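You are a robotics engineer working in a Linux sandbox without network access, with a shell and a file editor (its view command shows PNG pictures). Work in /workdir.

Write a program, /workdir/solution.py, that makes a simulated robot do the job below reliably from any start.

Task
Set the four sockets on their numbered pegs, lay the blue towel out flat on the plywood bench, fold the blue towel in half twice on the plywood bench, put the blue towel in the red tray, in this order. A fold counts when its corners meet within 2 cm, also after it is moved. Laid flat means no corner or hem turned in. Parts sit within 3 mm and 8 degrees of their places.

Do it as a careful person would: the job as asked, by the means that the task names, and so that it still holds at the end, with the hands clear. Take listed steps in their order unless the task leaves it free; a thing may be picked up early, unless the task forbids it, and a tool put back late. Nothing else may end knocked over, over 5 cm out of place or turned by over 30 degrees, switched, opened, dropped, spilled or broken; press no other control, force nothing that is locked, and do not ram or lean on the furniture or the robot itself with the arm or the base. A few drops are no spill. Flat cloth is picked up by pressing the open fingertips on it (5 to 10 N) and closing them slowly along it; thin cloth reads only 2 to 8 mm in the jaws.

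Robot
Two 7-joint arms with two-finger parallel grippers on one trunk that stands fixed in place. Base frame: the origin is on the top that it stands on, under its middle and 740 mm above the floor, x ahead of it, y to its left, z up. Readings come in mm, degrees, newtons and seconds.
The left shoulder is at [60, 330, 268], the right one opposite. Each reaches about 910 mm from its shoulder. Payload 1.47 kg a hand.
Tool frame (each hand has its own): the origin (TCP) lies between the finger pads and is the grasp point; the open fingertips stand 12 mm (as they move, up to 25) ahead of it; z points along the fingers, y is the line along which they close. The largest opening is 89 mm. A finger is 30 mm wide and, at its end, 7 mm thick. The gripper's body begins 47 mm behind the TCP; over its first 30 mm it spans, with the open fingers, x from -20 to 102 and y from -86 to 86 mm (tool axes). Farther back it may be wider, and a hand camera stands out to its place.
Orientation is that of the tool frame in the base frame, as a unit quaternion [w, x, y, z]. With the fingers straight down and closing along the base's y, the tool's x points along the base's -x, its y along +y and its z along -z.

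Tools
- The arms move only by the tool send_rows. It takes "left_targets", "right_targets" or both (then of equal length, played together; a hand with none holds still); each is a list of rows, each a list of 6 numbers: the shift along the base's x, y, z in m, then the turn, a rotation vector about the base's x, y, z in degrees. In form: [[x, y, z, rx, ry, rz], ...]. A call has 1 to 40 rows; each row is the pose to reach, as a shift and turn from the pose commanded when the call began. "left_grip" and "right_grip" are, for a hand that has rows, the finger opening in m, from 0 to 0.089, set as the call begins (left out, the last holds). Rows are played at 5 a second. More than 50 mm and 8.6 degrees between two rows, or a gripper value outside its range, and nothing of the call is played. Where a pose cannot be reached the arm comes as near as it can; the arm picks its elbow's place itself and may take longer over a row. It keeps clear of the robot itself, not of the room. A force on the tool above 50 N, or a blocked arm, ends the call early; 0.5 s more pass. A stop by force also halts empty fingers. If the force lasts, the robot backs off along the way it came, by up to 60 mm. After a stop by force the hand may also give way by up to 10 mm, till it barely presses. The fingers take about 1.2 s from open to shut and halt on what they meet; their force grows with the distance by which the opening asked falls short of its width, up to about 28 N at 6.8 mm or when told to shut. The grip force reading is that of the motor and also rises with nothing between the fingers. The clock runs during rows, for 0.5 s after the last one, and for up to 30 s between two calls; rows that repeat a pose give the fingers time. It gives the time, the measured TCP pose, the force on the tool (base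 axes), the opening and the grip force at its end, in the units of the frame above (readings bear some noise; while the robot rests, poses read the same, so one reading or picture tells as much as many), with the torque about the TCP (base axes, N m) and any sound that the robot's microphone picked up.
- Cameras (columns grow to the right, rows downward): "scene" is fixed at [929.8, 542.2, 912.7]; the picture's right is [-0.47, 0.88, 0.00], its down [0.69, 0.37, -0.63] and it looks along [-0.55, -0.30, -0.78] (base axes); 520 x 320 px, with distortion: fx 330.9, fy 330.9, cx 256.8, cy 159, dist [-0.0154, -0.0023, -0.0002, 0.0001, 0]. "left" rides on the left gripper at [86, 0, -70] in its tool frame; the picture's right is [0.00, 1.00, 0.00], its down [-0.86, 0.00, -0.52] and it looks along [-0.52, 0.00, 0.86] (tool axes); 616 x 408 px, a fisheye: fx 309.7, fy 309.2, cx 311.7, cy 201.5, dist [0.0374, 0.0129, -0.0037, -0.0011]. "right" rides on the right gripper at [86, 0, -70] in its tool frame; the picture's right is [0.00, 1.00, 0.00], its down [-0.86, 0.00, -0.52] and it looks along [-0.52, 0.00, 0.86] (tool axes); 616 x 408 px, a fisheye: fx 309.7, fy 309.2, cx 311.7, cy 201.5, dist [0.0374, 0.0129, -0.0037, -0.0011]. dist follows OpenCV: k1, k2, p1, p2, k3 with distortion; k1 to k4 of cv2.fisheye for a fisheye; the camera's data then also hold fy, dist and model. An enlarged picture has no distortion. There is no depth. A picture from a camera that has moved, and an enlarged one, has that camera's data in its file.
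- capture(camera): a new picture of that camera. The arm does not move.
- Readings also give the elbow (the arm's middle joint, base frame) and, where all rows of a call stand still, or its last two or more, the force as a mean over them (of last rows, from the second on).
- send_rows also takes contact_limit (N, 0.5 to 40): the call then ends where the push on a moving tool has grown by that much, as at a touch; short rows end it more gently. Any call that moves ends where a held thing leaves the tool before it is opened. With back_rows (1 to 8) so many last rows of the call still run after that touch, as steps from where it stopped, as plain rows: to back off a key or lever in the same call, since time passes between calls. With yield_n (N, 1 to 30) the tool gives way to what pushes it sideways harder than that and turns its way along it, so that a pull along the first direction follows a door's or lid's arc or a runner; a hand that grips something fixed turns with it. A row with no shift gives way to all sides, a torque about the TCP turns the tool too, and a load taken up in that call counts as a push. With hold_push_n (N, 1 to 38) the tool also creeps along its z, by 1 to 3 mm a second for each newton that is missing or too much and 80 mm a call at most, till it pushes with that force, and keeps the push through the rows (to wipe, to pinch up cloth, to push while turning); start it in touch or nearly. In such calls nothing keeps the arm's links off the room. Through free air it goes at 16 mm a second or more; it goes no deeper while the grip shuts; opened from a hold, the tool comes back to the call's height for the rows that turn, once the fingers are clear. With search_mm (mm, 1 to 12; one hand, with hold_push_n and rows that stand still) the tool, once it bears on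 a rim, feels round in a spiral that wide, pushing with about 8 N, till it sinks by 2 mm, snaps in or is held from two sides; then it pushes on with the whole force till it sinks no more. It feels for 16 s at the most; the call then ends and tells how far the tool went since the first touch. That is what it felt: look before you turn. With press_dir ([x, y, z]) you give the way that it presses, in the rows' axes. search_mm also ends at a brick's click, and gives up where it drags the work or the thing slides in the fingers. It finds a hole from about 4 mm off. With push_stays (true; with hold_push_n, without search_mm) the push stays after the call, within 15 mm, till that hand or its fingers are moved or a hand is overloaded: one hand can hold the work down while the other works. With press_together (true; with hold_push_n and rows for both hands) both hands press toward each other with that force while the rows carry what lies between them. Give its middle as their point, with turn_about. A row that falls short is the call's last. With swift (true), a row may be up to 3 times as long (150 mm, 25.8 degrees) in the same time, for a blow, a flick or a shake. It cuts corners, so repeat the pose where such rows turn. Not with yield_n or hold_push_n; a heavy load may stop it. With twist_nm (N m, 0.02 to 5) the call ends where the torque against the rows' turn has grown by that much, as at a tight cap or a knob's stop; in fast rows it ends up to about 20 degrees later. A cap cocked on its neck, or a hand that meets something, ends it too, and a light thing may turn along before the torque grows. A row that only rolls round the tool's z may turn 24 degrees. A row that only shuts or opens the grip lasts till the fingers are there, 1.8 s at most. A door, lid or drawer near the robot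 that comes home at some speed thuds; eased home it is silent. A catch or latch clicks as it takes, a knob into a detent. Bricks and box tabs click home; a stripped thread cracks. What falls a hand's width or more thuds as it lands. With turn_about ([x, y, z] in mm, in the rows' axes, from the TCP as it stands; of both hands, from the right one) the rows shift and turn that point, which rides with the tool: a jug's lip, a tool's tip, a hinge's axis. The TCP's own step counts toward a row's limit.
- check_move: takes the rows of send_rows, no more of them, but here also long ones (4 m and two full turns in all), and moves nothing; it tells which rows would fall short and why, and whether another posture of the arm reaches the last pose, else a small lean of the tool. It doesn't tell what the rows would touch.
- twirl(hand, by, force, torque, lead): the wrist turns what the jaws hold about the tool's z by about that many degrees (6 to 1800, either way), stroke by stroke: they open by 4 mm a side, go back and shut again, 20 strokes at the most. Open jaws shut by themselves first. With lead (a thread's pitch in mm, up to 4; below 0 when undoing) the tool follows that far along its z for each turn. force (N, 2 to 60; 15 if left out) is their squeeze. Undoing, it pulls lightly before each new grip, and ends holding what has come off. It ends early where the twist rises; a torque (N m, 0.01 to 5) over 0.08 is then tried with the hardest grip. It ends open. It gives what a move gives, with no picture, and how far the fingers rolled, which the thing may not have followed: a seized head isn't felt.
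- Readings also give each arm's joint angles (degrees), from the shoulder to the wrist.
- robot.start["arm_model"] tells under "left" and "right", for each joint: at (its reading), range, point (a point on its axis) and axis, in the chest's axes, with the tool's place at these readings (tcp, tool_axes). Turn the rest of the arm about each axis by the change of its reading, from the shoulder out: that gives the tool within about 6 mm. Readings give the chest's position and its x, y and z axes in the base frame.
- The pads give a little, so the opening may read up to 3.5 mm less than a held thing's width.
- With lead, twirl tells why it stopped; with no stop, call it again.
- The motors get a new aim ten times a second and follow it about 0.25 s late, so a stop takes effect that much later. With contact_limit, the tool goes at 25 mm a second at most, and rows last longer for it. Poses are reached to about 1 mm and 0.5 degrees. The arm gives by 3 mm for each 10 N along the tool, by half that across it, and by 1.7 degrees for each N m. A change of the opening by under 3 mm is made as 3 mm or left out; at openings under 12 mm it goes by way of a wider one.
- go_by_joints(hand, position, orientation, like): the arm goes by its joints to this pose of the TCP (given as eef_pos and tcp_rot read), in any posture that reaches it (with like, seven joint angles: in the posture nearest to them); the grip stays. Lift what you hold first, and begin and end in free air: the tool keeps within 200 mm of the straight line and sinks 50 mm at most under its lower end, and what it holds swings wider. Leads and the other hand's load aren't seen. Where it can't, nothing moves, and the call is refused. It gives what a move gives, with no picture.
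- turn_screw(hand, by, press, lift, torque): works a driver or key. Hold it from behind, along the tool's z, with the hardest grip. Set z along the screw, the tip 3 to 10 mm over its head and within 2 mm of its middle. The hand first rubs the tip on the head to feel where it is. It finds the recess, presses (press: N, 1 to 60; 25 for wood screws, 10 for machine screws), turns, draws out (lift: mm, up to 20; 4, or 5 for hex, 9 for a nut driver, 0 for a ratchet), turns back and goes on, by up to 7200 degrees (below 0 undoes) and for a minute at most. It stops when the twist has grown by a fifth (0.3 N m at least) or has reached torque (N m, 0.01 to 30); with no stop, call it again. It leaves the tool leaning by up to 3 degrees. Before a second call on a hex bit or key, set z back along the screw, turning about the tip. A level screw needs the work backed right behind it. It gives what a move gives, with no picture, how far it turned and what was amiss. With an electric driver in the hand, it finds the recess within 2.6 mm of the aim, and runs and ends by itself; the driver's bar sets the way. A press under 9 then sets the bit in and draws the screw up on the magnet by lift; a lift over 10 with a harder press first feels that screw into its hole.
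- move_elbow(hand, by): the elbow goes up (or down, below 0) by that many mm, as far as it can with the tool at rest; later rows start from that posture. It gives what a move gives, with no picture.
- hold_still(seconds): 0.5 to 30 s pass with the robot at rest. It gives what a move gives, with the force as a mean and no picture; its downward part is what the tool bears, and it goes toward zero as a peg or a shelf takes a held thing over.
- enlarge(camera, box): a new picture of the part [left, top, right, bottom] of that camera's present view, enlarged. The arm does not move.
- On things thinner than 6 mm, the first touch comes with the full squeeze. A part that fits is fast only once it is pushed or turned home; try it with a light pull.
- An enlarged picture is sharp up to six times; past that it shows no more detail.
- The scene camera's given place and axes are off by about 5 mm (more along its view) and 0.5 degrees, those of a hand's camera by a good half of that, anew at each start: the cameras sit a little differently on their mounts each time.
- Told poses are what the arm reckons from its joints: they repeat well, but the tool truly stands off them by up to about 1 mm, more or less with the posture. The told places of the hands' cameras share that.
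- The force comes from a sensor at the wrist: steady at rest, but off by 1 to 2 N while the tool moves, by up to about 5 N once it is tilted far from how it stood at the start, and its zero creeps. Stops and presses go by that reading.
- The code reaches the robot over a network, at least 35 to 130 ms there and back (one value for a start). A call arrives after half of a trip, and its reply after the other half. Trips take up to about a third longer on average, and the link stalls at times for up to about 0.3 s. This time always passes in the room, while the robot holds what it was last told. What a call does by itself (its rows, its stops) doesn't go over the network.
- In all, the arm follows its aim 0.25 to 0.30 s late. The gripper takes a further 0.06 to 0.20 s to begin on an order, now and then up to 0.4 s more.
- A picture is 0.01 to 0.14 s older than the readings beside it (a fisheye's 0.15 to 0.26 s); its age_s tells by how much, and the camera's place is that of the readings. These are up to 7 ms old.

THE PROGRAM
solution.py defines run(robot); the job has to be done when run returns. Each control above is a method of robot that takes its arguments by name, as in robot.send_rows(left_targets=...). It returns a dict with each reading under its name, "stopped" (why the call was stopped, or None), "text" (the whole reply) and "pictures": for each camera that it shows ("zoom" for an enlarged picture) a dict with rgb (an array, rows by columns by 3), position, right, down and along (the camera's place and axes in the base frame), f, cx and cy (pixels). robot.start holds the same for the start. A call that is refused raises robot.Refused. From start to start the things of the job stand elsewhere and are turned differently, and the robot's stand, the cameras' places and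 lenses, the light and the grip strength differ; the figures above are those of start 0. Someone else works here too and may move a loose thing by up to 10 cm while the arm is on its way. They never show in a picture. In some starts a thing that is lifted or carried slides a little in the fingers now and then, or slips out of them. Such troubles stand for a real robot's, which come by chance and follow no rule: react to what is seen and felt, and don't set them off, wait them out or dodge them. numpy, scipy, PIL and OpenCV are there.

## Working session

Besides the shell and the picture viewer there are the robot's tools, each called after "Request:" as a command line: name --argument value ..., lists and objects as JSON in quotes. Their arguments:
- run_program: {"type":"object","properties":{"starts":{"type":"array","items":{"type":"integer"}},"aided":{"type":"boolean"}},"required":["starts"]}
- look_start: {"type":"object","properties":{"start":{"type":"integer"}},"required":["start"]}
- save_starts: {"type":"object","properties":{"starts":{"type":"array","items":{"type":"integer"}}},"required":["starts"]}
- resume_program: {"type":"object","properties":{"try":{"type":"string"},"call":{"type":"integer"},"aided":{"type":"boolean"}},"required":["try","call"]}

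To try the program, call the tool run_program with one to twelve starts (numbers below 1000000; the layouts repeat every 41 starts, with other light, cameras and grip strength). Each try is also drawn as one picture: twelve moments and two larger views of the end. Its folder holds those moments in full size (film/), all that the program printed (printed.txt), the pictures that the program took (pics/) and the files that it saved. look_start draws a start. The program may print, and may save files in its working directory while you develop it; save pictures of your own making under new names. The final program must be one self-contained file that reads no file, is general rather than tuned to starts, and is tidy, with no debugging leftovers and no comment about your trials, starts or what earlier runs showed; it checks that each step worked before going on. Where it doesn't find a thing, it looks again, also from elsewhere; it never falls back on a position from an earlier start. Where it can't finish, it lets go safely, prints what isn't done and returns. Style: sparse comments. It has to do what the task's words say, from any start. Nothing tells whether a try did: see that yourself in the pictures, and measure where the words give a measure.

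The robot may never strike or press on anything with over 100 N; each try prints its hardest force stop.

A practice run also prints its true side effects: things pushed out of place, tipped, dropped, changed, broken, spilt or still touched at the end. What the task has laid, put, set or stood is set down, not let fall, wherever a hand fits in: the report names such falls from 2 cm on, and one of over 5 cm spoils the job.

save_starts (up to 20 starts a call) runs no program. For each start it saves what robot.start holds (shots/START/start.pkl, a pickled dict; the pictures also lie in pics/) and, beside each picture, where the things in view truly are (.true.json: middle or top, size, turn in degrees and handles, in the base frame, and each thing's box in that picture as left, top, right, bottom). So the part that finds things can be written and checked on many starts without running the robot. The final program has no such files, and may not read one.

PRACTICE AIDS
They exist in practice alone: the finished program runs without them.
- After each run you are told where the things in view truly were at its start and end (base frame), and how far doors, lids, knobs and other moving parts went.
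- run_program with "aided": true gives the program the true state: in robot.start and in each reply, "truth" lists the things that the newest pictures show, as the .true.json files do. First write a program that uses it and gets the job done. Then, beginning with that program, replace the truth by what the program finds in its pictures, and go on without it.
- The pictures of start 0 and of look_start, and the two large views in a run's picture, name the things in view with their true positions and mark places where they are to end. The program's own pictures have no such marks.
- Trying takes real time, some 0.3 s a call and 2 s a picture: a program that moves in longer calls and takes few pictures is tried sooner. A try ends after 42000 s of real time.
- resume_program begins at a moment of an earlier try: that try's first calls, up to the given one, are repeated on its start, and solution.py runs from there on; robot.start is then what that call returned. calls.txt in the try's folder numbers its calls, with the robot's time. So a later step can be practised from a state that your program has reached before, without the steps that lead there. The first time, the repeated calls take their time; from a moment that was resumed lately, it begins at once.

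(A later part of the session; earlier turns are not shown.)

```bash
cd /workdir; cat src/folder.py
```

```text
class TowelFolder:
    def __init__(self, worker):
        self.worker, self.arms, self.eyes, self.bench = worker, worker.arms, worker.eyes, worker.bench
        self.hands = ClothHands(worker)
        self.fold_places, self.loose, self.led = [], None, np.zeros(2)
        self.spreads = self.strokes = self.lifts = 0

    def do_all(self):
        self.begin()
        hand, mishaps = None, 0
        for _ in range(30):
            try:
                if hand:
                    self.gather(hand)
                if self.advance(self.look()):
                    return
                hand, mishaps = None, 0
            except Trouble:
                hand, mishaps = self.hands.keep_one(), mishaps + 1
                if not hand or mishaps % 3 == 0:
                    hand = self.hands.let_go()
                if mishaps > 8:
                    break
        raise Trouble("the towel is not " + ("laid out and folded" if self.loose is None else "in the tray"))

    def advance(self, sheet):
        """Checks how the towel lies and takes the next step; a spoilt fold is undone. Tells whether all is done."""
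        fault = sheet.faults().max()
        droops = not self.bench.lookup(self.bench.top, sheet.line).mean() > 0.85
        if sheet.misfit(LONG / 2, SHORT / 2) > (26 if droops else 18):
            self.loose = None
        if self.loose is not None:
            if self.tray.gap(sheet.line).max() < 0:
                return True
            self.stow(sheet)
        elif self.lifts < 2 and fault < min(1 + self.strokes / 4, 1.5):
            self.lifts += 1
            self.fold(sheet)
        elif self.strokes < 3 and 1 < fault < 3:
            self.strokes += 1
            self.hands.flatten(Spot.on_corner(sheet, sheet.tip_near(sheet.corners()[sheet.faults().argmax()], 30), 41, STROKE))
        elif self.spreads < 4 and self.long_hems(sheet):
            self.spread(sheet)
        else:
            self.gather(*self.hands.take(self.first_holds(sheet)))
        return False

    def begin(self):
        bench, pictures = self.bench, self.worker.survey(VIEWS)
        bench.draw(pictures)
        if not bench.tray.any():
            raise Trouble("the tray was not found")
        self.tray = Tray(pictures, bench.grid.xy(np.argwhere(bench.tray).mean(0)[::-1]))
        self.hands.map_room(self.tray)
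        cells = np.argwhere(bench.cloth)[:, ::-1]
        self.near = bench.grid.xy(cells.mean(0)) if len(cells) else self.hands.centre
        self.axis = toward(90)
        self.plan_folds()

    def overhead(self, xy, z):
        arms, free, options = self.arms, [hand for hand in HANDS if hand not in self.hands.holding], []
        for hand, yaw, pitch in itertools.product(free, range(-180, 180, 15), (16, 30, 44)):
            back = 63 + (pitch - 16) * (z + 70) / 55
            p = pitched(xy - back * toward(yaw), z, arms.easy_yaw(hand, xy, yaw), pitch)
            cost = arms.strain(hand, p) + 6 * (toward(yaw) @ self.axis) ** 2 + dist(arms.aim[hand][:2], xy) / 400
            options.append((cost + (pitch - 16) / 3, hand, p))
        for afresh in (False, True):
            for _, hand, p in cheapest(options, 10):
                if other(hand) in free:
                    self.worker.park(other(hand))
                if afresh or arms.astray(hand):
                    self.worker.park(hand)
                way = [arms.here(hand, z=max(arms.aim[hand][2], TRAVEL)), p]
                if arms.possible({hand: way}):
                    arms.move(hand, *way, grip=OPEN)
                    return self.eyes.look(hand)
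        raise Trouble("there is no view of the towel")

    def look(self):
        pictures, xy = [], self.near
        for _ in range(4):
            pictures.append(self.overhead(xy, 400 if self.loose is None else 270))
            sheet = Sheet(self.bench, pictures, self.near)
            self.near, self.axis = sheet.middle, sheet.axis
            if not len(sheet.hidden):
                break
            xy = (sheet.middle + sheet.hidden[len(sheet.hidden) // 2]) / 2
        return sheet

    def lay(self, shape, drag, sides, onward, last=7):
        place = self.hands.lay(self.hands.lay_places(shape, drag, sides, onward, last))
        self.near, self.axis = place.end - np.mean([t for _, t in shape]) * place.n, toward(place.angle)
        return place.n

    def first_holds(self, sheet):
        """Well inside the outline, since a pinch at a tucked edge would crease it for good."""
        hands, middle = self.hands, sheet.line.mean(0)
        radius = np.clip(250 * (sheet.area / LONG / SHORT - 0.3), 0, 130)
        places = [(max(0, 45 - sheet.depth(xy)) / 2 + abs(dist(xy, middle) - radius) / 10
                   + min(hands.awkward(hand, xy) for hand in HANDS) / 4 + hands.cramped(xy, 60), xy)
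                  for xy in Grid(middle, 160, 16).points()[..., :2].reshape(-1, 2) if sheet.depth(xy) > 12]
        for (cost, xy), turn in itertools.product(cheapest(places, 12), (0, 45, -45, 90)):
            yield from hands.singles(HANDS, Spot.anywhere(xy, heading(sheet.axis) + turn), cost + abs(turn) / 90)

    def hold_diagonal(self, hand):
        """From one hold to two opposite corners. Names the hand that caught the second, which is never wound up."""
        hands, opening = self.hands, OPEN
        for _ in range(6):
            hands.catch(hand, opening)
            length = hands.level(hand)
            if hands.holding[hand].corner:
                if length > 465:
                    self.arms.follow(hands.abreast([(hands.spot, 90, length + 3, 316)], hands.turns()))
                    return other(hand)
                opening = 44  # The towel hangs doubled; narrow jaws take one corner of a pair.
            hands.release([hand])
            hand = other(hand)
        raise Trouble("no two corners were found")

    def gather(self, hand):
        """Lays the towel down doubled along a diagonal, and opens it by the long hem of the upper half."""
        hands = self.hands
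        self.loose, self.spreads = None, 0

        def onward(place):
            return hands.awkward(other(hand), place(-110 * self.worker.side(hand), 110))

        for _ in range(6):
            hand = self.hold_diagonal(hand)
            half = hands.line()[2] / 2 + 25
            hem = self.take_peak(other(hand), self.lay([(half, -15), (120, 220), (-120, 220), (-half, -15)], 50, (1, -1), onward))
            if hem:
                return self.lay_open(hem, True)
        raise Trouble("no corner lies open")

    def take_peak(self, hand, n):
        """This hand lets go and takes the far end of the other's long hem, if that lies open."""
        hands, middle = self.hands, self.hands.line()[0]
        kept = tips_of(self.arms.aim[other(hand)])[:2]
        hands.release([hand])
        guess = middle + 110 * unit(middle - kept) - 150 * n
        picture = self.overhead(guess + 30 * n, 260)
        sheet = Sheet(self.bench, [picture], guess, half=300, step=1.0)
        hems = [hem for hem in sheet.hems(10, 48) if 320 < dist(hem.tip.xy, kept) < 470
                and (middle - hem.tip.xy) @ n > 70 and hem.tip.inward @ n > 0.4]
        hem = max(hems, key=lambda hem: hem.along @ unit(kept - middle), default=None)
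        if hem is None or sheet.covered(hem, picture):
            return None
        hands.take(hands.singles([hand], Spot.on_corner(sheet, hem.tip)))
        return hem

    def long_hems(self, sheet):
        """Cost, hem and two holds for each long hem with a sound corner. A hold keeps well off a doubled corner."""
        hems, options = sheet.hems(13, 56), []
        for hem in hems if sheet.area > 0.5 * LONG * SHORT else ():
            twin = next((h for h in hems if h.along @ hem.along < -0.95 and dist(h.tip.xy, hem.place(LONG - 5, 0)) < 30), None)
            if twin:
                cost = (hem.tip.flaw + twin.tip.flaw + abs(dist(hem.tip.xy, twin.tip.xy) - LONG)) / 3
                options.append((cost, hem, Spot.on_corner(sheet, hem.tip), Spot.on_corner(sheet, twin.tip)))
            elif hem.tip.flaw < 10 and 330 < hem.free < 475:
                far = Spot.on_hem(sheet, hem, min(LONG - 100, hem.free - 50))
                options.append((hem.tip.flaw / 3 + 15 + (LONG - hem.free) / 40, hem, Spot.on_corner(sheet, hem.tip), far))
        return options

    def spread(self, sheet):
        """Lays the towel out from near the two ends of a long hem, best not the one that led last time."""
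        hands, ways = self.hands, self.long_hems(sheet)
        self.spreads += 1
        grips = hands.take((cost + more / 2 - 7 * hem.inside @ self.led, grips) for cost, hem, a, b in ways
                           for spots in ((a, b), (b, a)) for more, grips in hands.pairings(*spots))
        hem, far = next((hem, far) for _, hem, _, far in ways if any(far is spot for _, spot in grips.values()))
        self.lay_open(hem, far.corner)

    def lay_open(self, hem, neatly):
        """The held hem leads, so that it is not turned over."""
        hands = self.hands
        side = -np.sign(across(toward(hands.line()[1])) @ hem.inside)
        hands.hoist(310, 440)

        def onward(place):
            return hands.awkward_pair(place(0, -25), place(0, 250)) + hands.awkward_pair(place(190, 235), place(-190, 235)) / 4

        self.led = self.lay([(225, -35), (225, 262), (-225, 262), (-225, -35)], 70, [side], onward, 26 if neatly else 7)
        self.strokes = self.lifts = 0
        if neatly:
            hands.unpinch(self.led)
        else:
            hands.release(HANDS)

    def overhangs(self, ends, inward, step):
        """Cost and landing for the places along this side of the bench where both folds can be made."""
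        arms, hands, edges = self.arms, self.hands, np.linspace(*ends, int(dist(*ends) / step))
        for edge, skew, keeper in itertools.product(edges, (20, -20, 25, -25, 33, -33, 45, -45), HANDS):
            place, hand = Overhang(edge, inward, skew, keeper), other(keeper)
            if abs(place.angle - 90) > 115 or arms.radius(hand, place.near) > 720:
                continue
            hems = np.linspace(place.near, place.far, 7)
            cost = hands.hemmed_in(np.linspace(hems - 90 * place.n, hems + LONG / 2 * place.n, 7), 45).max()
            if cost < 18:
                cost += abs(skew) / 10 + (max(0, abs(place.angle - 90) - 60) / 20) ** 2
                for h, xy in zip((keeper, keeper, hand), place.holds + place.holds[1:]):
                    cost += hands.toil(h, hands.aloft(h, xy, 8, arms.easy_yaw(h, xy, place.angle, 180)))
                if cost < math.inf:
                    yield cost + min((more + hands.worst(hand, [bite.way[1], over[2], over[-1]])
                                      for more, bite, over in place.taking(arms)), default=math.inf), place

    def find_edge(self, edge, inward):
        """A close view of the bench's edge corrects this point on it."""
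        picture = self.overhead(edge + 70 * inward, 300)
        line = at(edge, 0) + np.outer(np.arange(-120, 121, 4), at(across(inward), 0))
        points = line + np.arange(-30, 31)[:, None, None] * at(inward, 0)
        wood = picture.sample(points, woody(picture).astype(np.float32)).mean(1)
        return edge + (ndimage.gaussian_filter1d(wood, 2, order=1).argmax() - 30) * inward

    def sides(self):
        """The ends of each side of the bench, and its inward direction."""
        corners = self.bench.corners
        return [(ends, unit(corners.mean(0) - ends.mean(0))) for ends in np.stack([corners, np.roll(corners, -1, 0)], 1)]

    def plan_folds(self):
        for step in (30, 8):
            for _, place in cheapest((option for side in self.sides() for option in self.overhangs(*side, step)), 1):
                ends = self.find_edge(place.edge, place.inward) + np.outer((-60, 60), across(place.inward))
                self.fold_places = cheapest(self.overhangs(ends, place.inward, 8), 50)
            if self.fold_places:
                return
        raise Trouble("there is no room to fold the towel")

    def twist(self, place, turns):
        """The cost to the last joints of folding there, if the hands are turned so against the line between them."""
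        keeper, yaws = place.keeper, {hand: place.angle + turns[hand] for hand in HANDS}
        return sum((abs(yaw - self.arms.azimuth(hand, xy)) / 100) ** 6 for hand, yaw, xy in (
            (keeper, yaws[keeper], place.holds[0]), (keeper, yaws[keeper] - 180 * place.sense, place.holds[1]),
            (other(keeper), yaws[other(keeper)], place.holds[1])))

    def fold_spots(self, sheet, sides):
        """The ends of the line midway between the short hems. The corners themselves may be a little out."""
        shares = np.linspace(0.2, 0.8, 9)
        hems = [[sheet.nearest((1 - s) * a + s * b) for s in shares] for a, b in zip(sides[0], sides[1][::-1])]
        run, first = np.polyfit(shares, np.mean(hems, 0), 1)
        return [Spot.on_side(sheet, ends, xy, way, 90, 19) for ends, xy, way in zip(sides, (first, first + run), (unit(run), -unit(run)))]

    def fold(self, sheet):
        """Lifts the towel by the line across its middle, lays the two halves down together and folds that across."""
        hands, options = self.hands, []
        for sides in itertools.permutations(sheet.corners().reshape(2, 2, 2)):
            spots = self.fold_spots(sheet, sides)
            for cost, grips in cheapest(hands.pairings(*spots), 40):
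                turns = {hand: p[3] - 90 - wrap(spots[1].inward - 90) for hand, (p, _) in grips.items()}
                options.append((cost + min(more + self.twist(place, turns) for more, place in self.fold_places), grips))
        hands.take(options)
        hands.hoist(LONG / 2 + 23, SHORT - 20)
        place = hands.lay((cost + self.twist(place, hands.turns()), place) for cost, place in self.fold_places)
        place.holds = [tips_of(self.arms.aim[hand])[:2] for hand in (place.keeper, other(place.keeper))]
        self.near, self.axis = (place.end + place.far) / 2, place.out
        hands.release([other(place.keeper)])
        self.find_pairs(place)
        hands.turn_over(place)
        self.axis, self.loose = place.n, unit(place.far - place.end)

    def find_pairs(self, place):
        """Where the doubled towel's corners really are; the jutting ones droop."""
        picture = self.overhead(place.near - 80 * place.out + 30 * place.n, 260)
        near, far = (max(Sheet(self.bench, [picture], self.near, z, 330, 1.0).line, key=lambda xy: xy @ (way - place.n))
                     for z, way in ((-20, place.out), (2, -place.out)))
        if dist(near, place.near) > 25 or dist(far, place.far) > 25:
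            raise Trouble("the first fold does not lie true")
        place.near, place.far = near + (place.near - near) @ place.inward * place.inward, far - 2 * place.n

    def find_tray(self):
        tray = Tray([self.overhead(self.tray.middle, 380)], self.tray.middle)
        if tray.sure and max(dist(tray.middle, self.tray.middle), 2 * abs(wrap(tray.yaw - self.tray.yaw, 180))) > 10:
            self.tray = tray
            self.hands.map_room(tray)

    def bites(self, packet, edge, inward):
        """Cost, hand and bite for each way to take the corners of a packet that juts out here."""
        arms, hands = self.arms, self.hands
        run = min(packet.axes, key=lambda way: abs(way @ inward))
        for hand, slant, lean, camera in itertools.product(HANDS, (13, 20, 35), (62, 50), (90, -90)):
            cost = hands.awkward(hand, self.tray.middle)
            if cost < 20 and arms.radius(hand, edge) < 720:
                fingers = toward(slant) @ [run, inward]
                bite = Bite(packet.corner + (42 - slant / 3) * run + (JUT - 19) * inward, edge, inward, 80,
                            arms.easy_yaw(hand, edge, heading(fingers) + camera), lean * fingers)
                if bite.short < 9:
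                    yield cost + hands.worst(hand, bite.way[1:3]) + (62 - lean) / 4 + max(0, bite.short) / 2, hand, bite

    def brinks(self, packet):
        """Cost, place on the bench's edge, middle and turn for the ways to slide the packet out over it."""
        place = self.fold_places[0][1]
        for way, along in itertools.product(packet.axes, range(-600, 601, 25)):
            edge, turn = place.edge + along * across(place.inward), wrap(heading(place.inward) - heading(way))
            middle = edge - JUT * place.inward + turned(packet.middle - packet.corner, turn)
            stages = [packet.moved(packet.middle + s * (middle - packet.middle), s * turn) for s in np.linspace(0.1, 1, 10)]
            cost = self.hands.hemmed_in(np.array([stage.cover() for stage in stages]), 40).max() + self.hands.cramped(middle, 30)
            if cost < 10:
                cost += min((more for more, *_ in self.bites(stages[-1], edge, place.inward)), default=math.inf)
                yield cost + abs(turn) / 40 + dist(middle, packet.middle) / 300, edge, middle, turn

    def stow(self, sheet):
        """Slides the packet till it juts out over the bench's edge; from there it is carried by all its four corners."""
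        hands, inward = self.hands, self.fold_places[0][1].inward
        frame = sheet.frame(LONG / 2, SHORT / 2)
        k = np.argmax(frame @ self.loose)
        packet = Packet(frame.mean(0), unit(frame[3 - k] - frame[k]), unit(frame[k ^ 1] - frame[k]))
        near = sheet.line[np.linalg.norm(sheet.line - packet.corner, axis=1) < 45]
        packet = packet.moved(packet.middle + ((near - packet.corner) @ packet.axes.T).min(0) @ packet.axes, 0)
        self.find_tray()
        for _, edge, middle, turn in cheapest(self.brinks(packet), 1):
            brink = self.find_edge(edge, inward)
            goal = packet.moved(middle + brink - edge, turn)
            spot = Spot(packet.middle, heading(packet.axes[1]), 0, lambda seen: packet.middle + sheet.slide(seen, *frame), PUSH)
            hands.slide(spot, goal.middle, turn)
            self.expect(goal)
            return self.carry(goal, brink, inward)
        raise Trouble("there is no room to take the towel up")

    def expect(self, packet):
        self.near, self.axis, self.loose = packet.middle, packet.axes[1], -packet.way(DIAGONAL)

    def carry(self, packet, edge, inward):
        arms, hands, options = self.arms, self.hands, []
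        for cost, hand, bite in cheapest(self.bites(packet, edge, inward), 8):
            ways = cheapest(hands.carryings(hand, packet, bite, self.tray))
            options += [(cost + more / 3, hand, bite, up, ways) for more, _, up, _ in ways[:1]]
        for (_, hand, bite, up, ways), afresh in itertools.product(cheapest(options), (False, True)):
            self.worker.park(other(hand))
            if afresh or arms.astray(hand):
                self.worker.park(hand)
            if arms.possible({hand: bite.way + up}):
                hands.bite(hand, bite, 4)
                arms.move(hand, *up, speed=150)
                return self.put_in(hand, ways)
        raise Trouble("the corners are out of reach")

    def put_in(self, hand, ways):
        arms, hands = self.arms, self.hands
        for _, goal, _, down in ways:
            arms.lift_elbow(hand)
            over = hands.way_round(hand, down[0])
            if arms.possible({hand: over + down}) and not arms.attempt({hand: over}, speed=150) and arms.possible({hand: down}):
                hands.check_hold()
                self.expect(goal)
                arms.move(hand, *down, speed=110)
                return hands.slip_out(hand)
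        raise Trouble("the tray is out of reach")
```

```bash
cd /workdir; sed -n 1,330p src/towel.py
```

```text
HOVER, LOW, HIGH = 150.0, 280.0, 860.0
HELD, LAYER = 1.25, 1.1
# Turning a half over: angle, share of the way, height. Kept low, so that the fold only rolls on and no slack is left.
TURN = ((35, 0.05, 35), (70, 0.15, 60), (105, 0.32, 75), (135, 0.52, 72), (160, 0.75, 50), (180, 1, 12))
PINCH, PLUCK, STROKE, PUSH = 36.0, 50.0, 55.0, 80.0
JUT, DIAGONAL = 28.0, heading((SHORT, LONG))


def on_tips(xy, z, yaw, lean=(0.0, 0.0)):
    """The pose that has the shut fingertips at this place."""
    p = pose(xy, z, yaw, lean)
    p[:3] += swing(p[4:]).apply(24 * UP)
    return p


def on_lower_tip(xy, z, opening, yaw, lean):
    p = pose(xy, z, yaw, lean)
    rot = tool_rot(p)
    p[:3] += rot.apply([0, np.sign(rot.apply([0, 1, 0])[2]) * opening / 2, -fingertip(opening)])
    return p


def tips_of(p):
    return p[:3] - swing(p[4:]).apply(24 * UP)


def shifted(p, by):
    return p + np.r_[by, 0, 0, 0, 0]


def turned(v, angle):
    return toward(angle) @ [v, across(v)]


def beside(point, yaw, lean, back):
    """Camera down, the fingers toward this point from where yaw heads."""
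    return pose(point[:2] + back * toward(yaw), point[2], yaw, -lean * toward(yaw))


class Spot:
    """A place to take hold, the heading along which the jaws close there, and that in which the cloth runs off.

    From a closer view, update tells where the place has got to."""

    def __init__(self, xy, closing, inward=0.0, update=None, opening=PINCH, corner=False):
        self.xy, self.closing, self.inward = xy, closing, inward
        self.update, self.opening, self.corner = update, opening, corner
        self.caught = corner and update is None

    @classmethod
    def on_hem(cls, sheet, hem, along):
        xy = hem.spot(along)
        return cls(xy, heading(hem.along), heading(hem.tip.inward), lambda seen: xy + sheet.slide(seen, xy))

    @classmethod
    def on_corner(cls, sheet, tip, inset=38, opening=PINCH):
        xy = tip.xy + inset * tip.inward
        return cls(xy, heading(tip.inward), heading(tip.inward), lambda seen: xy + sheet.slide(seen, xy), opening, True)

    @classmethod
    def on_side(cls, sheet, ends, near, inward, closing, inset, opening=PINCH):
        xy = sheet.nearest(near) + inset * inward
        return cls(xy, heading(inward) + closing, heading(inward), lambda seen: xy + sheet.slide(seen, xy, *ends), opening)

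    @classmethod
    def anywhere(cls, xy, closing):
        def update(seen):
            if seen.depth(xy) < 8:
                raise Trouble("the towel does not lie as expected")
            return xy

        return cls(xy, closing, closing, update, PLUCK)


class Bite:
    """A hold by the faces on what juts out over the bench's edge; the lower fingertip gets as near to its aim as it can."""

    def __init__(self, aim, edge, inward, opening, yaw, lean):
        self.opening, self.attitude = opening, (yaw, lean)
        low = 13 - opening * toward(np.linalg.norm(lean))[1]
        p = on_lower_tip(aim, low, opening, yaw, lean)
        points = p[:3] + tool_rot(p).apply(hand_points(opening))
        self.short = ((points[points[:, 2] < 6, :2] - edge) @ inward).max() + 4
        self.tip = aim - max(0, self.short + 3) * inward
        # The finger comes in close to the bench and rises outward, along the arc of the drooping cloth.
        arc = aim - self.short * inward - self.tip
        self.way = [on_lower_tip(self.tip - back * unit(lean) + share * arc, z, opening, yaw, lean) for back, share, z in (
            (60, 1, 70), (60, 1, low), (0, 1, low), (0, 1, 0.75 * low), (0, 0.3, 0.45 * low), (0, 0, 0.15 * low), (0, 0, 4))]

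    def closed_to(self, opening):
        return on_lower_tip(self.tip, 5, opening, *self.attitude)


class Packet:
    """The twice folded towel: its middle, and the ways along its hem and its side from where the four corners meet."""

    def __init__(self, middle, hem, side):
        self.middle, self.axes = middle, np.array([hem, side])
        self.corner = middle - [SHORT / 4, LONG / 4] @ self.axes
        self.sense = np.sign(across(hem) @ side)

    def way(self, slant):
        return toward(slant) @ self.axes

    def moved(self, middle, turn):
        return Packet(middle, *(turned(v, turn) for v in self.axes))

    def cover(self):
        return self.middle + Grid((0, 0), (SHORT / 4, LONG / 4), SHORT / 8).points()[..., :2] @ self.axes


class Landing:
    """Where the middle of a held line ends, its heading and its way of travel.

    The descent tells how far back and how high it goes till then; beyond is the room that the hands need after it."""

    def __init__(self, end, angle, n, descent, beyond=0):
        self.end, self.angle, self.n, self.descent, self.beyond = end, angle, n, descent, beyond

    def stations(self, span):
        return [(self.end - back * self.n, self.angle, span, z) for back, z in self.descent]


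class Overhang(Landing):
    """The doubled towel, drawn in over the bench's edge so that no corner hooks under, till one pair of corners juts out.

    There a hand can take both layers by their faces. The other, the keeper, still holds that end of the fold."""

    def __init__(self, edge, inward, skew, keeper):
        n, hang = toward(heading(inward) - skew), LONG / 2 - 12
        self.edge, self.inward, self.skew, self.sense = edge, inward, skew, np.sign(skew)
        self.keeper, self.out = keeper, -self.sense * across(n)
        self.near = edge - (41 + abs(skew) / 6) * inward
        self.far = self.near - SHORT * self.out
        start, angle = hang + 115, 90 + wrap(heading(self.out) + (-90 if keeper == "left" else 90))
        super().__init__((self.near + self.far) / 2 + (hang - 3) * n, angle, n,
                         [(start, hang + 22), (start, hang - 65), (160, 95), (65, 70), (0, 8)])
        self.holds = [self.end + s * (SHORT / 2 - 19) * self.out for s in (1, -1)]

    def stations(self, span):
        """It sets out less askew, so that all corners hang beyond the edge."""
        stations, turn = super().stations(span), 1.2 * (self.skew - 20 * self.sense)
        shift = span / 2 * (self.out - toward(heading(self.out) + turn))
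        return [(middle + shift, angle + turn, span, z) for middle, angle, _, z in stations[:2]] + stations[2:]

    def keeping(self, yaw, tilt):
        """The keeper's way when this half is turned over."""
        a, b = self.holds
        return [on_tips(a + share * (b - a), z, yaw - self.sense * angle, -tilt * toward(angle)[1] * self.n) for angle, share, z in TURN]

    def taking(self, arms):
        """For each way of the other hand: cost, bite and way over."""
        for lean, slant, camera in itertools.product((58, 45), (10, -10, 30), (0, 180)):
            yaw = arms.easy_yaw(other(self.keeper), self.near, heading(self.n) + camera)
            attitudes = [(yaw + self.sense * (angle - 90) * (1 - slant / 90),
                          lean * turned(self.n, self.sense * slant * toward(angle)[1])) for angle, *_ in ((0,), *TURN)]
            bite = Bite(self.near + 19 * self.n - 15 * self.out, self.edge, self.inward, 88, *attitudes[0])
            if bite.short < 4:
                way = [(self.holds[1] - self.holds[0]) @ self.n - 2, (self.far + self.near - 2 * bite.tip) @ self.out + 6]
                over = [on_tips(bite.tip + share * np.dot(way, [self.n, self.out]), z, *attitude)
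                        for (_, share, z), attitude in zip(TURN, attitudes[1:])]
                yield (58 - lean) / 8 + abs(slant - 10) / 15 + max(0, bite.short + 10) / 2, bite, over


class ClothHands:
    """Pinching, hanging and laying, with the choice of where."""

    def __init__(self, worker):
        self.worker, self.arms, self.eyes, self.bench = worker, worker.arms, worker.eyes, worker.bench
        self.holding = {}
        self.spoilt = []

    def map_room(self, tray):
        def inside(mask):
            return (ndimage.distance_transform_edt(mask) - ndimage.distance_transform_edt(~mask)) * bench.grid.step

        bench = self.bench
        xy = bench.grid.points()[..., :2]
        bench.relief = np.maximum(WALL_TOP * ndimage.binary_dilation(bench.wall), RIM_TOP * (abs(tray.gap(xy) + 2) < 9))
        free = ~bench.wall & (tray.gap(xy) > 0) & (bench.rail.gap(xy) > 0) & (np.linalg.norm(xy, axis=2) > 55)
        for hand in HANDS:
            free &= np.linalg.norm(xy - self.arms.shoulder[hand][:2], axis=2) > 68
        self.room, self.clear = inside(free & bench.top), inside(free)
        cells = xy[::4, ::4][self.room[::4, ::4] > 10]
        self.cells = cells[self.awkward("left", cells) + self.awkward("right", cells) < 40]
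        self.centre = self.cells[np.argmin(self.cramped(self.cells, 250) / 20 + self.awkward_pair(
            self.cells + [0, 230], self.cells - [0, 230]))]
        self.spot = self.cells[np.argmin(self.cramped(self.cells, 220) + (((self.cells - [300, 0]) / 14) ** 2).sum(1))]

    def cramped(self, xy, margin):
        return (np.maximum(0, margin - self.bench.lookup(self.room, xy)) / 10) ** 2

    def hemmed_in(self, xy, margin):
        """As cramped, but beyond the bench's edge there is room."""
        return (np.maximum(0, margin - self.bench.lookup(self.clear, xy)) / 10) ** 2

    def awkward(self, hand, xy):
        """A quick guess at the strain of working at these places."""
        own, apart = (np.linalg.norm(xy - self.arms.shoulder[h][:2], axis=-1) for h in (hand, other(hand)))
        return ((np.maximum(0, 300 - own) / 45) ** 2 + (np.maximum(0, own - 540) / 55) ** 2
                + (np.maximum(0, 300 - apart) / 30) ** 2 + (np.maximum(0, 130 - xy[..., 0]) / 30) ** 2)

    def awkward_pair(self, a, b):
        sine = (a - b)[..., 1] / np.linalg.norm(a - b, axis=-1)
        return np.minimum(self.awkward("left", a) + self.awkward("right", b) + 2 * (1 - sine) ** 4,
                          self.awkward("left", b) + self.awkward("right", a) + 2 * (1 + sine) ** 4)

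    def aloft(self, hand, xy, z, yaw, tilt=(0.0, 0.0)):
        """The fingertips at this place, leaning no more than the arm's length demands."""
        out = self.arms.outward(hand, xy)
        sense = 1 if self.arms.stretch(hand, on_tips(xy, z, yaw)) > 400 else -1
        for lean in range(0, 64, 3):
            p = on_tips(xy, max(z, 7 + lean / 4), yaw, sense * lean * out + tilt)
            if 190 < self.arms.stretch(hand, p) < 610:
                break
        return p

    def toil(self, hand, p, opening=PINCH):
        """The strain of a pose; without bound where the hand would touch something other than the bench."""
        points = p[:3] + tool_rot(p).apply(hand_points(opening))
        height = self.bench.height(points[:, :2], margin=6, cloth=0)
        return math.inf if ((height > 0) & (points[:, 2] < height + 5)).any() else self.arms.strain(hand, p)

    def worst(self, hand, poses):
        return max(self.toil(hand, p) for p in poses)

    def pinches(self, hand, spot, stroke=0):
        """Cost and pose of each way for this hand to take hold there, or to stroke this far outward."""
        options = []
        for turn, pitch in itertools.product((0, -180, 180), (0, -12, -24, 12, 24)):
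            yaw = self.arms.easy_yaw(hand, spot.xy, spot.closing + 90, 180) + turn
            p = on_tips(spot.xy + np.sign(pitch) * 8 * toward(yaw), abs(pitch) / 4, yaw, pitch * toward(yaw))
            cost = max(self.toil(hand, shifted(p, -out * toward(spot.inward)), spot.opening) for out in {0, stroke})
            cost += abs(pitch) / (4 if spot.opening > PLUCK else 15) + 5 * sum(dist(p, old) < 14 for old in self.spoilt)
            options.append((cost, p))
        return cheapest(options)

    def singles(self, hands, spot, cost=0.0, stroke=0):
        return [(cost + more, {hand: (p, spot)}) for hand in hands for more, p in self.pinches(hand, spot, stroke)]

    def pairings(self, left, right):
        crossing = 2 * (1 - unit(left.xy - right.xy)[1]) ** 4
        for (cost, p), (more, q) in itertools.product(self.pinches("left", left), self.pinches("right", right)):
            gap = min(hand_gap(p, q), hand_gap(on_tips(left.xy, 0, p[3]), on_tips(right.xy, 0, q[3])))
            if gap > 16 and crossing < 8.5:
                yield cost + more + crossing + (max(0, 45 - gap) / 16) ** 2, {"left": (p, left), "right": (q, right)}

    def hover(self, p):
        return raised(p, HOVER - p[2])

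    def approach(self, grips):
        """Brings the hands, one after the other, over their pinches if the way down is open."""
        arms = self.arms
        for order in itertools.permutations(grips):
            ways = {hand: [arms.aim[hand]] for hand in grips}
            for hand in order:
                for p in arms.way(hand, self.hover(grips[hand][0]), TRAVEL):
                    for h in grips:
                        ways[h].append(p if h == hand else ways[h][-1])
            if arms.possible({h: ways[h] + [grips[h][0]] for h in grips}):
                for hand in order:
                    p, spot = grips[hand]
                    arms.move(hand, *arms.way(hand, self.hover(p), TRAVEL), grip=spot.opening)
                return True
        return False

    def reach(self, options):
        """Approaches the cheapest option that works; each is a cost and, hand by hand, a pose and its spot."""
        for (_, grips), afresh in itertools.product(cheapest(options, 12), (False, True)):
            for hand in HANDS:
                if hand not in self.holding and (afresh or hand not in grips or self.arms.astray(hand)):
                    self.worker.park(hand)
            if self.approach(grips):
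                return grips
        raise Trouble("the towel is out of reach")

    def glance(self, hand):
        return Sheet(self.bench, [self.eyes.look(hand)], self.arms.aim[hand], half=300, step=1.0)

    def take(self, options):
        """Both hands look before either touches, and they close together, so that neither pulls the other's place away."""
        grips, poses = self.reach(options), {}
        self.spoilt += [p for p, _ in grips.values()]
        for hand, (p, spot) in grips.items():
            poses[hand] = shifted(p, spot.update(self.glance(hand)) - spot.xy)
        self.arms.follow({hand: [self.hover(p), raised(p, 30)] for hand, p in poses.items()})
        for hand, (_, spot) in grips.items():
            self.holding[hand] = spot
            if spot.opening == PLUCK and self.pluck(hand, poses[hand]):
                del poses[hand]
        self.pinch(poses)
        if min(map(self.arms.width, grips)) < HELD:
            raise Trouble("the pinch is empty")
        del self.spoilt[-len(grips):]
        return grips

    def touch(self, hand, p):
        halt = self.arms.attempt({hand: [raised(p, -5)]}, contact_limit=4)
        if not halt or "reach" in halt:
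            raise Trouble("the fingers met nothing")

    def pluck(self, hand, p):
        """Takes a fold that stands up. Tells whether there was one."""
        self.arms.move(hand, raised(p, 22))
        self.arms.grip(hand, 0)
        return self.arms.width(hand) > HELD

    def pinch(self, poses):
        arms = self.arms
        for wider, press in ((0, 7), (8, 10)):
            if not poses:
                break
            for hand, p in poses.items():
                opening = self.holding[hand].opening + wider
                arms.move(hand, raised(p, 16), grip=opening)
                self.touch(hand, p)
            for width, rows in ((opening, 3), (6, 2)):
                arms.grip(list(poses), width, rows=rows, hold_push_n=press, press_dir=[0, 0, -1])
            # Under the full press the jaws may leave out their last step with its squeeze.
            arms.send({hand: [raised(arms.aim[hand], 1.8)] for hand in poses}, {hand: 0 for hand in poses})
            poses = {hand: p for hand, p in poses.items() if arms.width(hand) < HELD}

    def flatten(self, spot):
        """The inner finger pins the cloth while the outer one draws out a ridge that lies between them."""
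        arms, inward = self.arms, toward(spot.inward)
        (hand, (p, _)), = self.reach(self.singles(HANDS, spot, stroke=24)).items()
        tips = tips_of(shifted(p, spot.update(self.glance(hand)) - spot.xy))

        def stance(opening, z):
            return on_lower_tip(tips[:2] + (STROKE / 2 - opening) * inward, tips[2] + z, opening, p[3], p[4:] + 0.1 * inward)
```

```bash
cd /workdir; sed -n 331,640p src/towel.py
```

```text
        arms.move(hand, stance(STROKE, 18))
        self.touch(hand, stance(STROKE, 0))
        z = arms.aim[hand][2] - stance(STROKE, 2)[2]
        for opening in (STROKE, 63, 71, 78, 85):
            arms.send({hand: [stance(opening, z)]}, {hand: opening})
        arms.attempt({hand: [shifted(arms.aim[hand], -8 * inward)]})
        arms.withdraw(hand, 80)

    def slide(self, spot, goal, turn):
        """Presses the open fingertips on the packet, whose layers then move as one."""
        def way(p):
            return [pose(turned(p[:2] - spot.xy, s * turn) + spot.xy + s * (goal - spot.xy), p[2], p[3] + s * turn,
                         turned(p[4:], s * turn)) for s in (0.25, 0.5, 0.75, 1)]

        arms = self.arms
        (hand, (p, _)), = self.reach((cost + self.worst(hand, way(p)), {hand: (p, spot)})
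                                     for hand in HANDS for cost, p in self.pinches(hand, spot)).items()
        by = spot.update(self.glance(hand)) - spot.xy
        p, spot.xy = raised(shifted(p, by), fingertip(PUSH) - 24), spot.xy + by
        arms.move(hand, raised(p, 22))
        self.touch(hand, p)
        arms.attempt({hand: way(arms.aim[hand])}, speed=70, hold_push_n=4, press_dir=[0, 0, -1])
        arms.withdraw(hand, 80)

    def line(self):
        """Middle, heading and length of the line from the right fingertips to the left."""
        a, b = (tips_of(self.arms.aim[hand])[:2] for hand in HANDS)
        return (a + b) / 2, 90 + wrap(heading(a - b) - 90), dist(a, b)

    def abreast(self, stations, turns):
        """Way points of both hands; a station is a line's middle, heading, length and height."""
        return {hand: [self.aloft(hand, middle + self.worker.side(hand) * span / 2 * toward(angle), z, angle + turns[hand])
                       for middle, angle, span, z in stations] for hand in HANDS}

    def turns(self):
        return {hand: self.arms.aim[hand][3] - self.line()[1] for hand in HANDS}

    def hoist(self, z, longest):
        """Lifts what both hands hold and pulls it taut."""
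        arms, turns = self.arms, self.turns()
        middle, angle, span = self.line()
        for share in (0, 0.3, 0.6, 1):
            stations = [(middle + share * u ** 2 * (self.centre - middle), angle, span - 4, u * z) for u in (1 / 3, 2 / 3, 1)]
            taut = self.abreast([(stations[-1][0], angle, longest, z)], turns)
            ways = self.abreast(stations, turns)
            if arms.possible({hand: ways[hand] + taut[hand] for hand in HANDS}):
                break
        else:
            raise Trouble("the towel cannot be lifted there")
        arms.follow(ways, speed=130)
        self.tauten(longest)

    def tauten(self, longest):
        arms, (middle, angle, _) = self.arms, self.line()
        taut = self.abreast([(middle, angle, longest, tips_of(arms.aim["left"])[2])], self.turns())

        def tension():
            return (arms.force("right") - arms.force("left"))[:2] @ toward(angle) / 2

        slack = tension()
        for _ in range(4):
            if not arms.attempt(taut, contact_limit=2.2) or tension() > slack + 1.3:
                break
        self.check_hold()
        return self.line()[2]

    def check_hold(self):
        if min(self.arms.width(hand) for hand in self.holding) < 1:
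            raise Trouble("the towel slipped")

    def descent(self, hang, drag, last=7):
        """How far short of its end and how high the held edge goes while a hanging sheet is laid."""
        taut = [(hang * u ** 2 + drag * (0.6 * u ** 3 + 0.4 * u), hang * u) for u in (0.85, 0.65, 0.45, 0.25)]
        return [(hang + drag + 45, hang + 22), *taut, (0, last)]

    def lay_places(self, shape, full_drag, sides, onward, last):
        """Where to lay a hanging sheet; shape is its outline along and behind the held line."""
        cover = np.linspace(np.linspace(shape[0], shape[1], 5), np.linspace(shape[3], shape[2], 5), 6).reshape(-1, 2)
        hang, span = cover[:, 1].max(), self.line()[2]
        for angle, side, drag in itertools.product(range(0, 181, 10), sides, (full_drag, 5)):
            e = toward(angle)
            n = side * across(e)

            def place(s, t):
                return self.cells + s * e - t * n

            cost = np.max([self.cramped(place(s, t), 40) + self.hemmed_in(place(s, t + drag), 10) / 3 for s, t in cover], 0)
            cost[cost > 40] = math.inf
            for back, weight in ((0, 1), (hang + drag + 45, 0.15)):
                cost += weight * (self.awkward("left", place(span / 2, back)) + self.awkward("right", place(-span / 2, back)))
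            cost += 2 * (1 - e[1]) ** 4 + onward(place) + (full_drag - drag) / 20
            for _ in range(2):
                best = int(np.argmin(cost))
                yield cost[best], Landing(self.cells[best], angle, n, self.descent(hang, drag, last), 35)
                cost = cost + 99 * (np.linalg.norm(self.cells - self.cells[best], axis=1) < 35)

    def lay(self, places):
        """Draws what hangs between the hands down on the bench, at the cheapest of these landings that works."""
        arms, turns = self.arms, self.turns()
        middle, angle, span = self.line()
        options = []
        for cost, place in cheapest(places, 50):
            down = place.stations(span - 3)
            over = [(middle + s * (down[0][0] - middle), angle + s * (down[0][1] - angle), *down[0][2:]) for s in (0.25, 0.5, 0.75, 1)]
            over, down = self.abreast(over, turns), self.abreast(down, turns)
            cost += sum(self.worst(hand, way + [shifted(way[-1], place.beyond * place.n)]) for hand, way in down.items())
            options.append((cost + abs(place.angle - angle) / 60, place, over, down))
        for _, place, over, down in cheapest(options):
            if arms.possible({hand: [*over[hand], shifted(way[0], -20 * place.n), *way] for hand, way in down.items()}):
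                arms.follow(over, speed=140)
                arms.wait(0.5)
                self.check_hold()
                arms.follow(down, speed=110)
                return place
        raise Trouble("there is no room for the towel")

    def release(self, hands):
        hands = list(hands)
        for hand in hands:
            del self.holding[hand]
        self.arms.grip(hands, 30)
        self.arms.attempt({hand: [raised(self.arms.aim[hand], 100)] for hand in hands})

    def unpinch(self, n):
        """Lands the two held corners tip outward, draws them taut and opens the pinches while pressing."""
        arms, line = self.arms, toward(self.line()[1])

        def moved(*steps):
            return {hand: [raised(shifted(arms.aim[hand], out * self.worker.side(hand) * line + on * n), up)
                           for out, on, up in steps] for hand in HANDS}

        arms.follow(moved((-10, -3, -13), (-17, -5, -21), (-3, 13, -21)), speed=60)
        for hand in HANDS:
            arms.attempt({hand: [raised(arms.aim[hand], -12)]}, contact_limit=4)
        self.holding = {}
        arms.send(moved(*[(0, 0, -2.4)] * 4), {hand: 40 for hand in HANDS})
        arms.attempt(moved((14, 14, 0)), speed=60)
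        arms.attempt(moved((0, 0, 100)))

    def bite(self, hand, bite, layers):
        """The lower finger stays in place while the jaws shut."""
        arms = self.arms
        arms.move(hand, *bite.way[:2], grip=bite.opening)
        if not arms.attempt({hand: bite.way[2:]}, contact_limit=6):
            for opening in np.arange(0, bite.opening, 22)[::-1]:
                arms.send({hand: [bite.closed_to(opening)]}, {hand: opening})
        if not LAYER * (layers - 0.6) < arms.width(hand) < 20:
            arms.grip(hand, 40)
            arms.attempt({hand: [shifted(arms.aim[hand], -60 * unit(bite.attitude[1])), bite.way[0]]})
            raise Trouble("the corners were missed")
        self.holding[hand] = Spot(bite.tip, 0)

    def slip_out(self, hand):
        """Lets go of a bite and draws the fingers off it."""
        arms, p = self.arms, self.arms.aim[hand]
        del self.holding[hand]
        p = on_lower_tip(tips_of(p), max(20, tips_of(p)[2]), 12, p[3], p[4:])
        arms.send({hand: [p]}, {hand: 12})
        arms.move(hand, raised(shifted(p, -50 * unit(p[4:])), 12), speed=60)
        arms.withdraw(hand, HOVER)

    def turn_over(self, place):
        """Takes the jutting corners from below and above, and with both hands turns their half over onto the other."""
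        arms, keeper, hand = self.arms, place.keeper, other(place.keeper)
        options = cheapest((cost + self.worst(hand, bite.way + over), bite, over) for cost, bite, over in place.taking(arms))
        for (_, bite, over), tilt in itertools.product(options, (35, 15, 0)):
            keeping = place.keeping(arms.aim[keeper][3], tilt)
            if arms.possible({hand: bite.way + over, keeper: [arms.aim[keeper]] * len(bite.way) + keeping}):
                break
        else:
            raise Trouble("the corners are out of reach")
        self.bite(hand, bite, 2)
        arms.follow({hand: over, keeper: keeping}, speed=100)
        self.check_hold()
        self.slip_out(hand)
        self.release([keeper])

    def carryings(self, hand, packet, bite, tray):
        """Cost, goal, way up and way down for each way to hang the packet by its corners and draw it down into the tray."""
        arms, (yaw, lean), hold = self.arms, bite.attitude, packet.axes @ (bite.tip - packet.corner)
        slant, hang = heading(packet.axes @ lean), dist(hold, (SHORT / 2, LONG / 2))

        def stance(packet, back, z, yaw, lean):
            """The higher the hand, the more nearly plumb is the packet's diagonal."""
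            share, askew = np.clip((z - 30) / (hang - 30), 0, 1), DIAGONAL - slant
            xy = packet.corner + hold @ packet.axes + back * packet.way(DIAGONAL)
            return self.aloft(hand, xy, z, yaw + share * packet.sense * askew,
                              (1 - share) * lean * packet.way(slant) + share * askew * packet.way(DIAGONAL - 90))

        up = [stance(packet, share * hang, z, yaw, np.linalg.norm(lean)) for share, z in ((0.05, 85), (0.3, 185), (0.8, hang + 60))]
        # Drawn in over the rim, the lowest corner cannot turn under.
        descent = (hang + 80, hang + 60), (hang + 80, hang), (hang + 55, hang - 65), (hang - 50, hang - 95), (70, 80), (0, 28)
        for side, sense, lean in itertools.product((toward(tray.yaw), -toward(tray.yaw)), (1, -1), (50, 38)):
            axes = sense * across(side), side
            goal = Packet(tray.middle + 16 * toward(slant) @ axes, *axes)
            last = arms.easy_yaw(hand, tray.middle, heading(packet.axes @ toward(yaw) @ axes))
            down = [stance(goal, back, z, last, lean) for back, z in descent]
            cost = self.worst(hand, [down[0], down[-1]]) / 2 + min(30, self.worst(hand, down)) / 5 + abs(last - yaw) / 60
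            # It hangs hollow toward its underside, and lands true only with that side up.
            yield cost + dist(down[-1][4:], 50 * goal.way(slant)) / 3 + 100 * (goal.sense == packet.sense), goal, up, down

    def way_round(self, hand, goal):
        """The hand's lean turns with it."""
        p = self.arms.aim[hand]
        a, b, turn = tips_of(p), tips_of(goal), goal[3] - p[3]
        return [on_tips(a + s * (b - a), b[2], p[3] + s * turn, turned((1 - s) * p[4:] + s * turned(goal[4:], -turn), s * turn))
                for s in np.linspace(0, 1, 7)[1:]]

    def dangle(self, hand, z=HIGH, turn=0):
        """Lets the towel hang from level fingers, high over the open bench."""
        way = turn - 80 * self.worker.side(hand)
        return on_tips(self.spot, z, way, 95 * toward(way))

    def find_tail(self, hand, tip):
        """Goes round the hanging towel's lower end, camera down. Gives nothing if that is out of view."""
        arms, views = self.arms, []
        yaws = self.worker.side(hand) * np.array([97, 67, 37]) - np.clip(tip[1], -40, 40) / 5
        for yaw in yaws[::1 if abs(arms.aim[hand][3]) > 55 else -1]:
            arms.attempt({hand: [beside(tip - 28 * UP, yaw, 60, 160)]}, grips={hand: OPEN})
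            sights = low_points(self.eyes.look(hand), tip[:2])
            if sights:
                views.append(sights)
                tail = Tail(views, tip)
                tip = np.clip(tail.tip, at(self.spot - 130, LOW), at(self.spot + 130, LOW + 170))
            elif not views:
                break
        return tail if len(views) > 1 and dist(tail.tip, tip) < 1 else None

    def close_on(self, hand, tail, opening):
        """Comes up from below, the pads as nearly along the corner's plane as may be. Tells whether it holds."""
        arms, options = self.arms, []
        for yaw in self.worker.side(hand) * np.arange(20, 101, 5):
            way = [beside(tail.hold - 45 * UP, yaw, 85, 130), beside(tail.hold - 45 * UP, yaw, 108, 60), beside(tail.hold, yaw, 108, 5)]
            askew = abs(wrap(yaw - tail.plane, 180))
            if askew < 33 and dist(beside(tail.hold, yaw, 0, 377)[:2], arms.shoulder[hand][:2]) > 250:
                options.append((askew ** 2 + (abs(yaw) - 55) ** 2 / 5, way))
        for _, way in cheapest(options):
            if arms.possible({hand: way}):
                arms.move(hand, *way[:2], grip=opening)
                arms.move(hand, way[2], speed=90)
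                arms.grip(hand, 0)
                if arms.width(hand) > HELD:
                    self.holding[hand] = Spot(tail.hold, 0, corner=True)
                    return True
                arms.move(hand, way[0], grip=OPEN)
                break
        return False

    def catch(self, hand, opening):
        """Hangs the towel up and takes its lowest corner flat between the other hand's pads, which leaves no crease."""
        arms, free = self.arms, other(hand)
        heights = itertools.cycle((HIGH, 760, 660) if self.holding[hand].corner else (670, 590, 760, HIGH))
        z, turns, tip = next(heights), [0], at(self.spot, LOW + 50)
        if arms.astray(free) or dist(arms.aim[free][:2], self.spot) < 150 or arms.aim[free][2] < 280:
            self.worker.park(free)
        if arms.aim[hand][2] < 200:
            arms.move(hand, arms.here(hand, z=200))
        for _ in range(9):
            if len(turns) > 1 or dist(arms.aim[hand], self.dangle(hand, z, turns[0])) > 1:
                arms.move(hand, *(self.dangle(hand, z, turn) for turn in turns), speed=200)
                arms.wait(1)
            self.check_hold()
            tail, turn = self.find_tail(free, tip), turns[-1]
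            if not tail:
                z, turns, tip = next(heights), [turn], at(self.spot, LOW + 50)
                arms.attempt({free: [beside(tip, 60 * self.worker.side(free), 60, 220)]})
            elif tail.doubt < 3.5 and self.close_on(free, tail, opening):
                return
            else:
                askew = 55 * self.worker.side(free) - tail.plane
                more = min((t - turn for t in range(-45, 46, 5) if abs(t - turn) > 18), key=lambda t: abs(wrap(askew - t, 180)))
                turns = np.linspace(turn, turn + more, 5)
                tip = at(self.spot, 0) + Rotation.from_euler("z", more, degrees=True).apply(tail.tip - at(self.spot, 0))
        raise Trouble("no corner was caught")

    def level(self, upper):
        """Brings both holds side by side, fingers down, by turning the line between them. Tells how long that was."""
        arms, lower, side = self.arms, other(upper), self.worker.side(upper)
        length = dist(arms.aim[upper][:3], arms.aim[lower][:3])
        radius = max(85, 0.4 * length)
        half = radius * toward(90 * side)
        arms.follow({upper: [pose(self.spot + 0.8 * half, 340 + radius, 0, 45 * toward(-50 * side)), pose(self.spot + half, 340, 90 * side)],
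                     lower: [beside(at(self.spot - 0.7 * half, 340), -75 * side, 55, 0), pose(self.spot - half, 340, -90 * side)]}, speed=200)
        self.check_hold()
        return length

    def keep_one(self):
        """After a mishap: lets go with all but one hand that is worth going on with, and names it."""
        arms = self.arms
        aloft = [hand for hand, spot in self.holding.items() if arms.width(hand) > 1 and (arms.pos(hand)[2] > 90 or spot.caught)]
        for hand in [hand for hand in self.holding if hand not in aloft[:1]]:
            self.release([hand])
        return aloft[0] if aloft else None

    def let_go(self):
        """Puts down whatever is still held, in the open."""
        arms, hand = self.arms, self.keep_one()
        if hand and arms.pos(hand)[2] > 90:
            way = unit(self.centre - arms.shoulder[other(hand)][:2])
            arms.attempt({hand: [self.aloft(hand, self.centre + t * way, z, arms.azimuth(hand, self.centre))
                                 for t, z in ((-60, 520), (70, 40))]}, speed=200)
        if hand:
            self.release([hand])
        for hand in HANDS:
            arms.withdraw(hand, HOVER)
```

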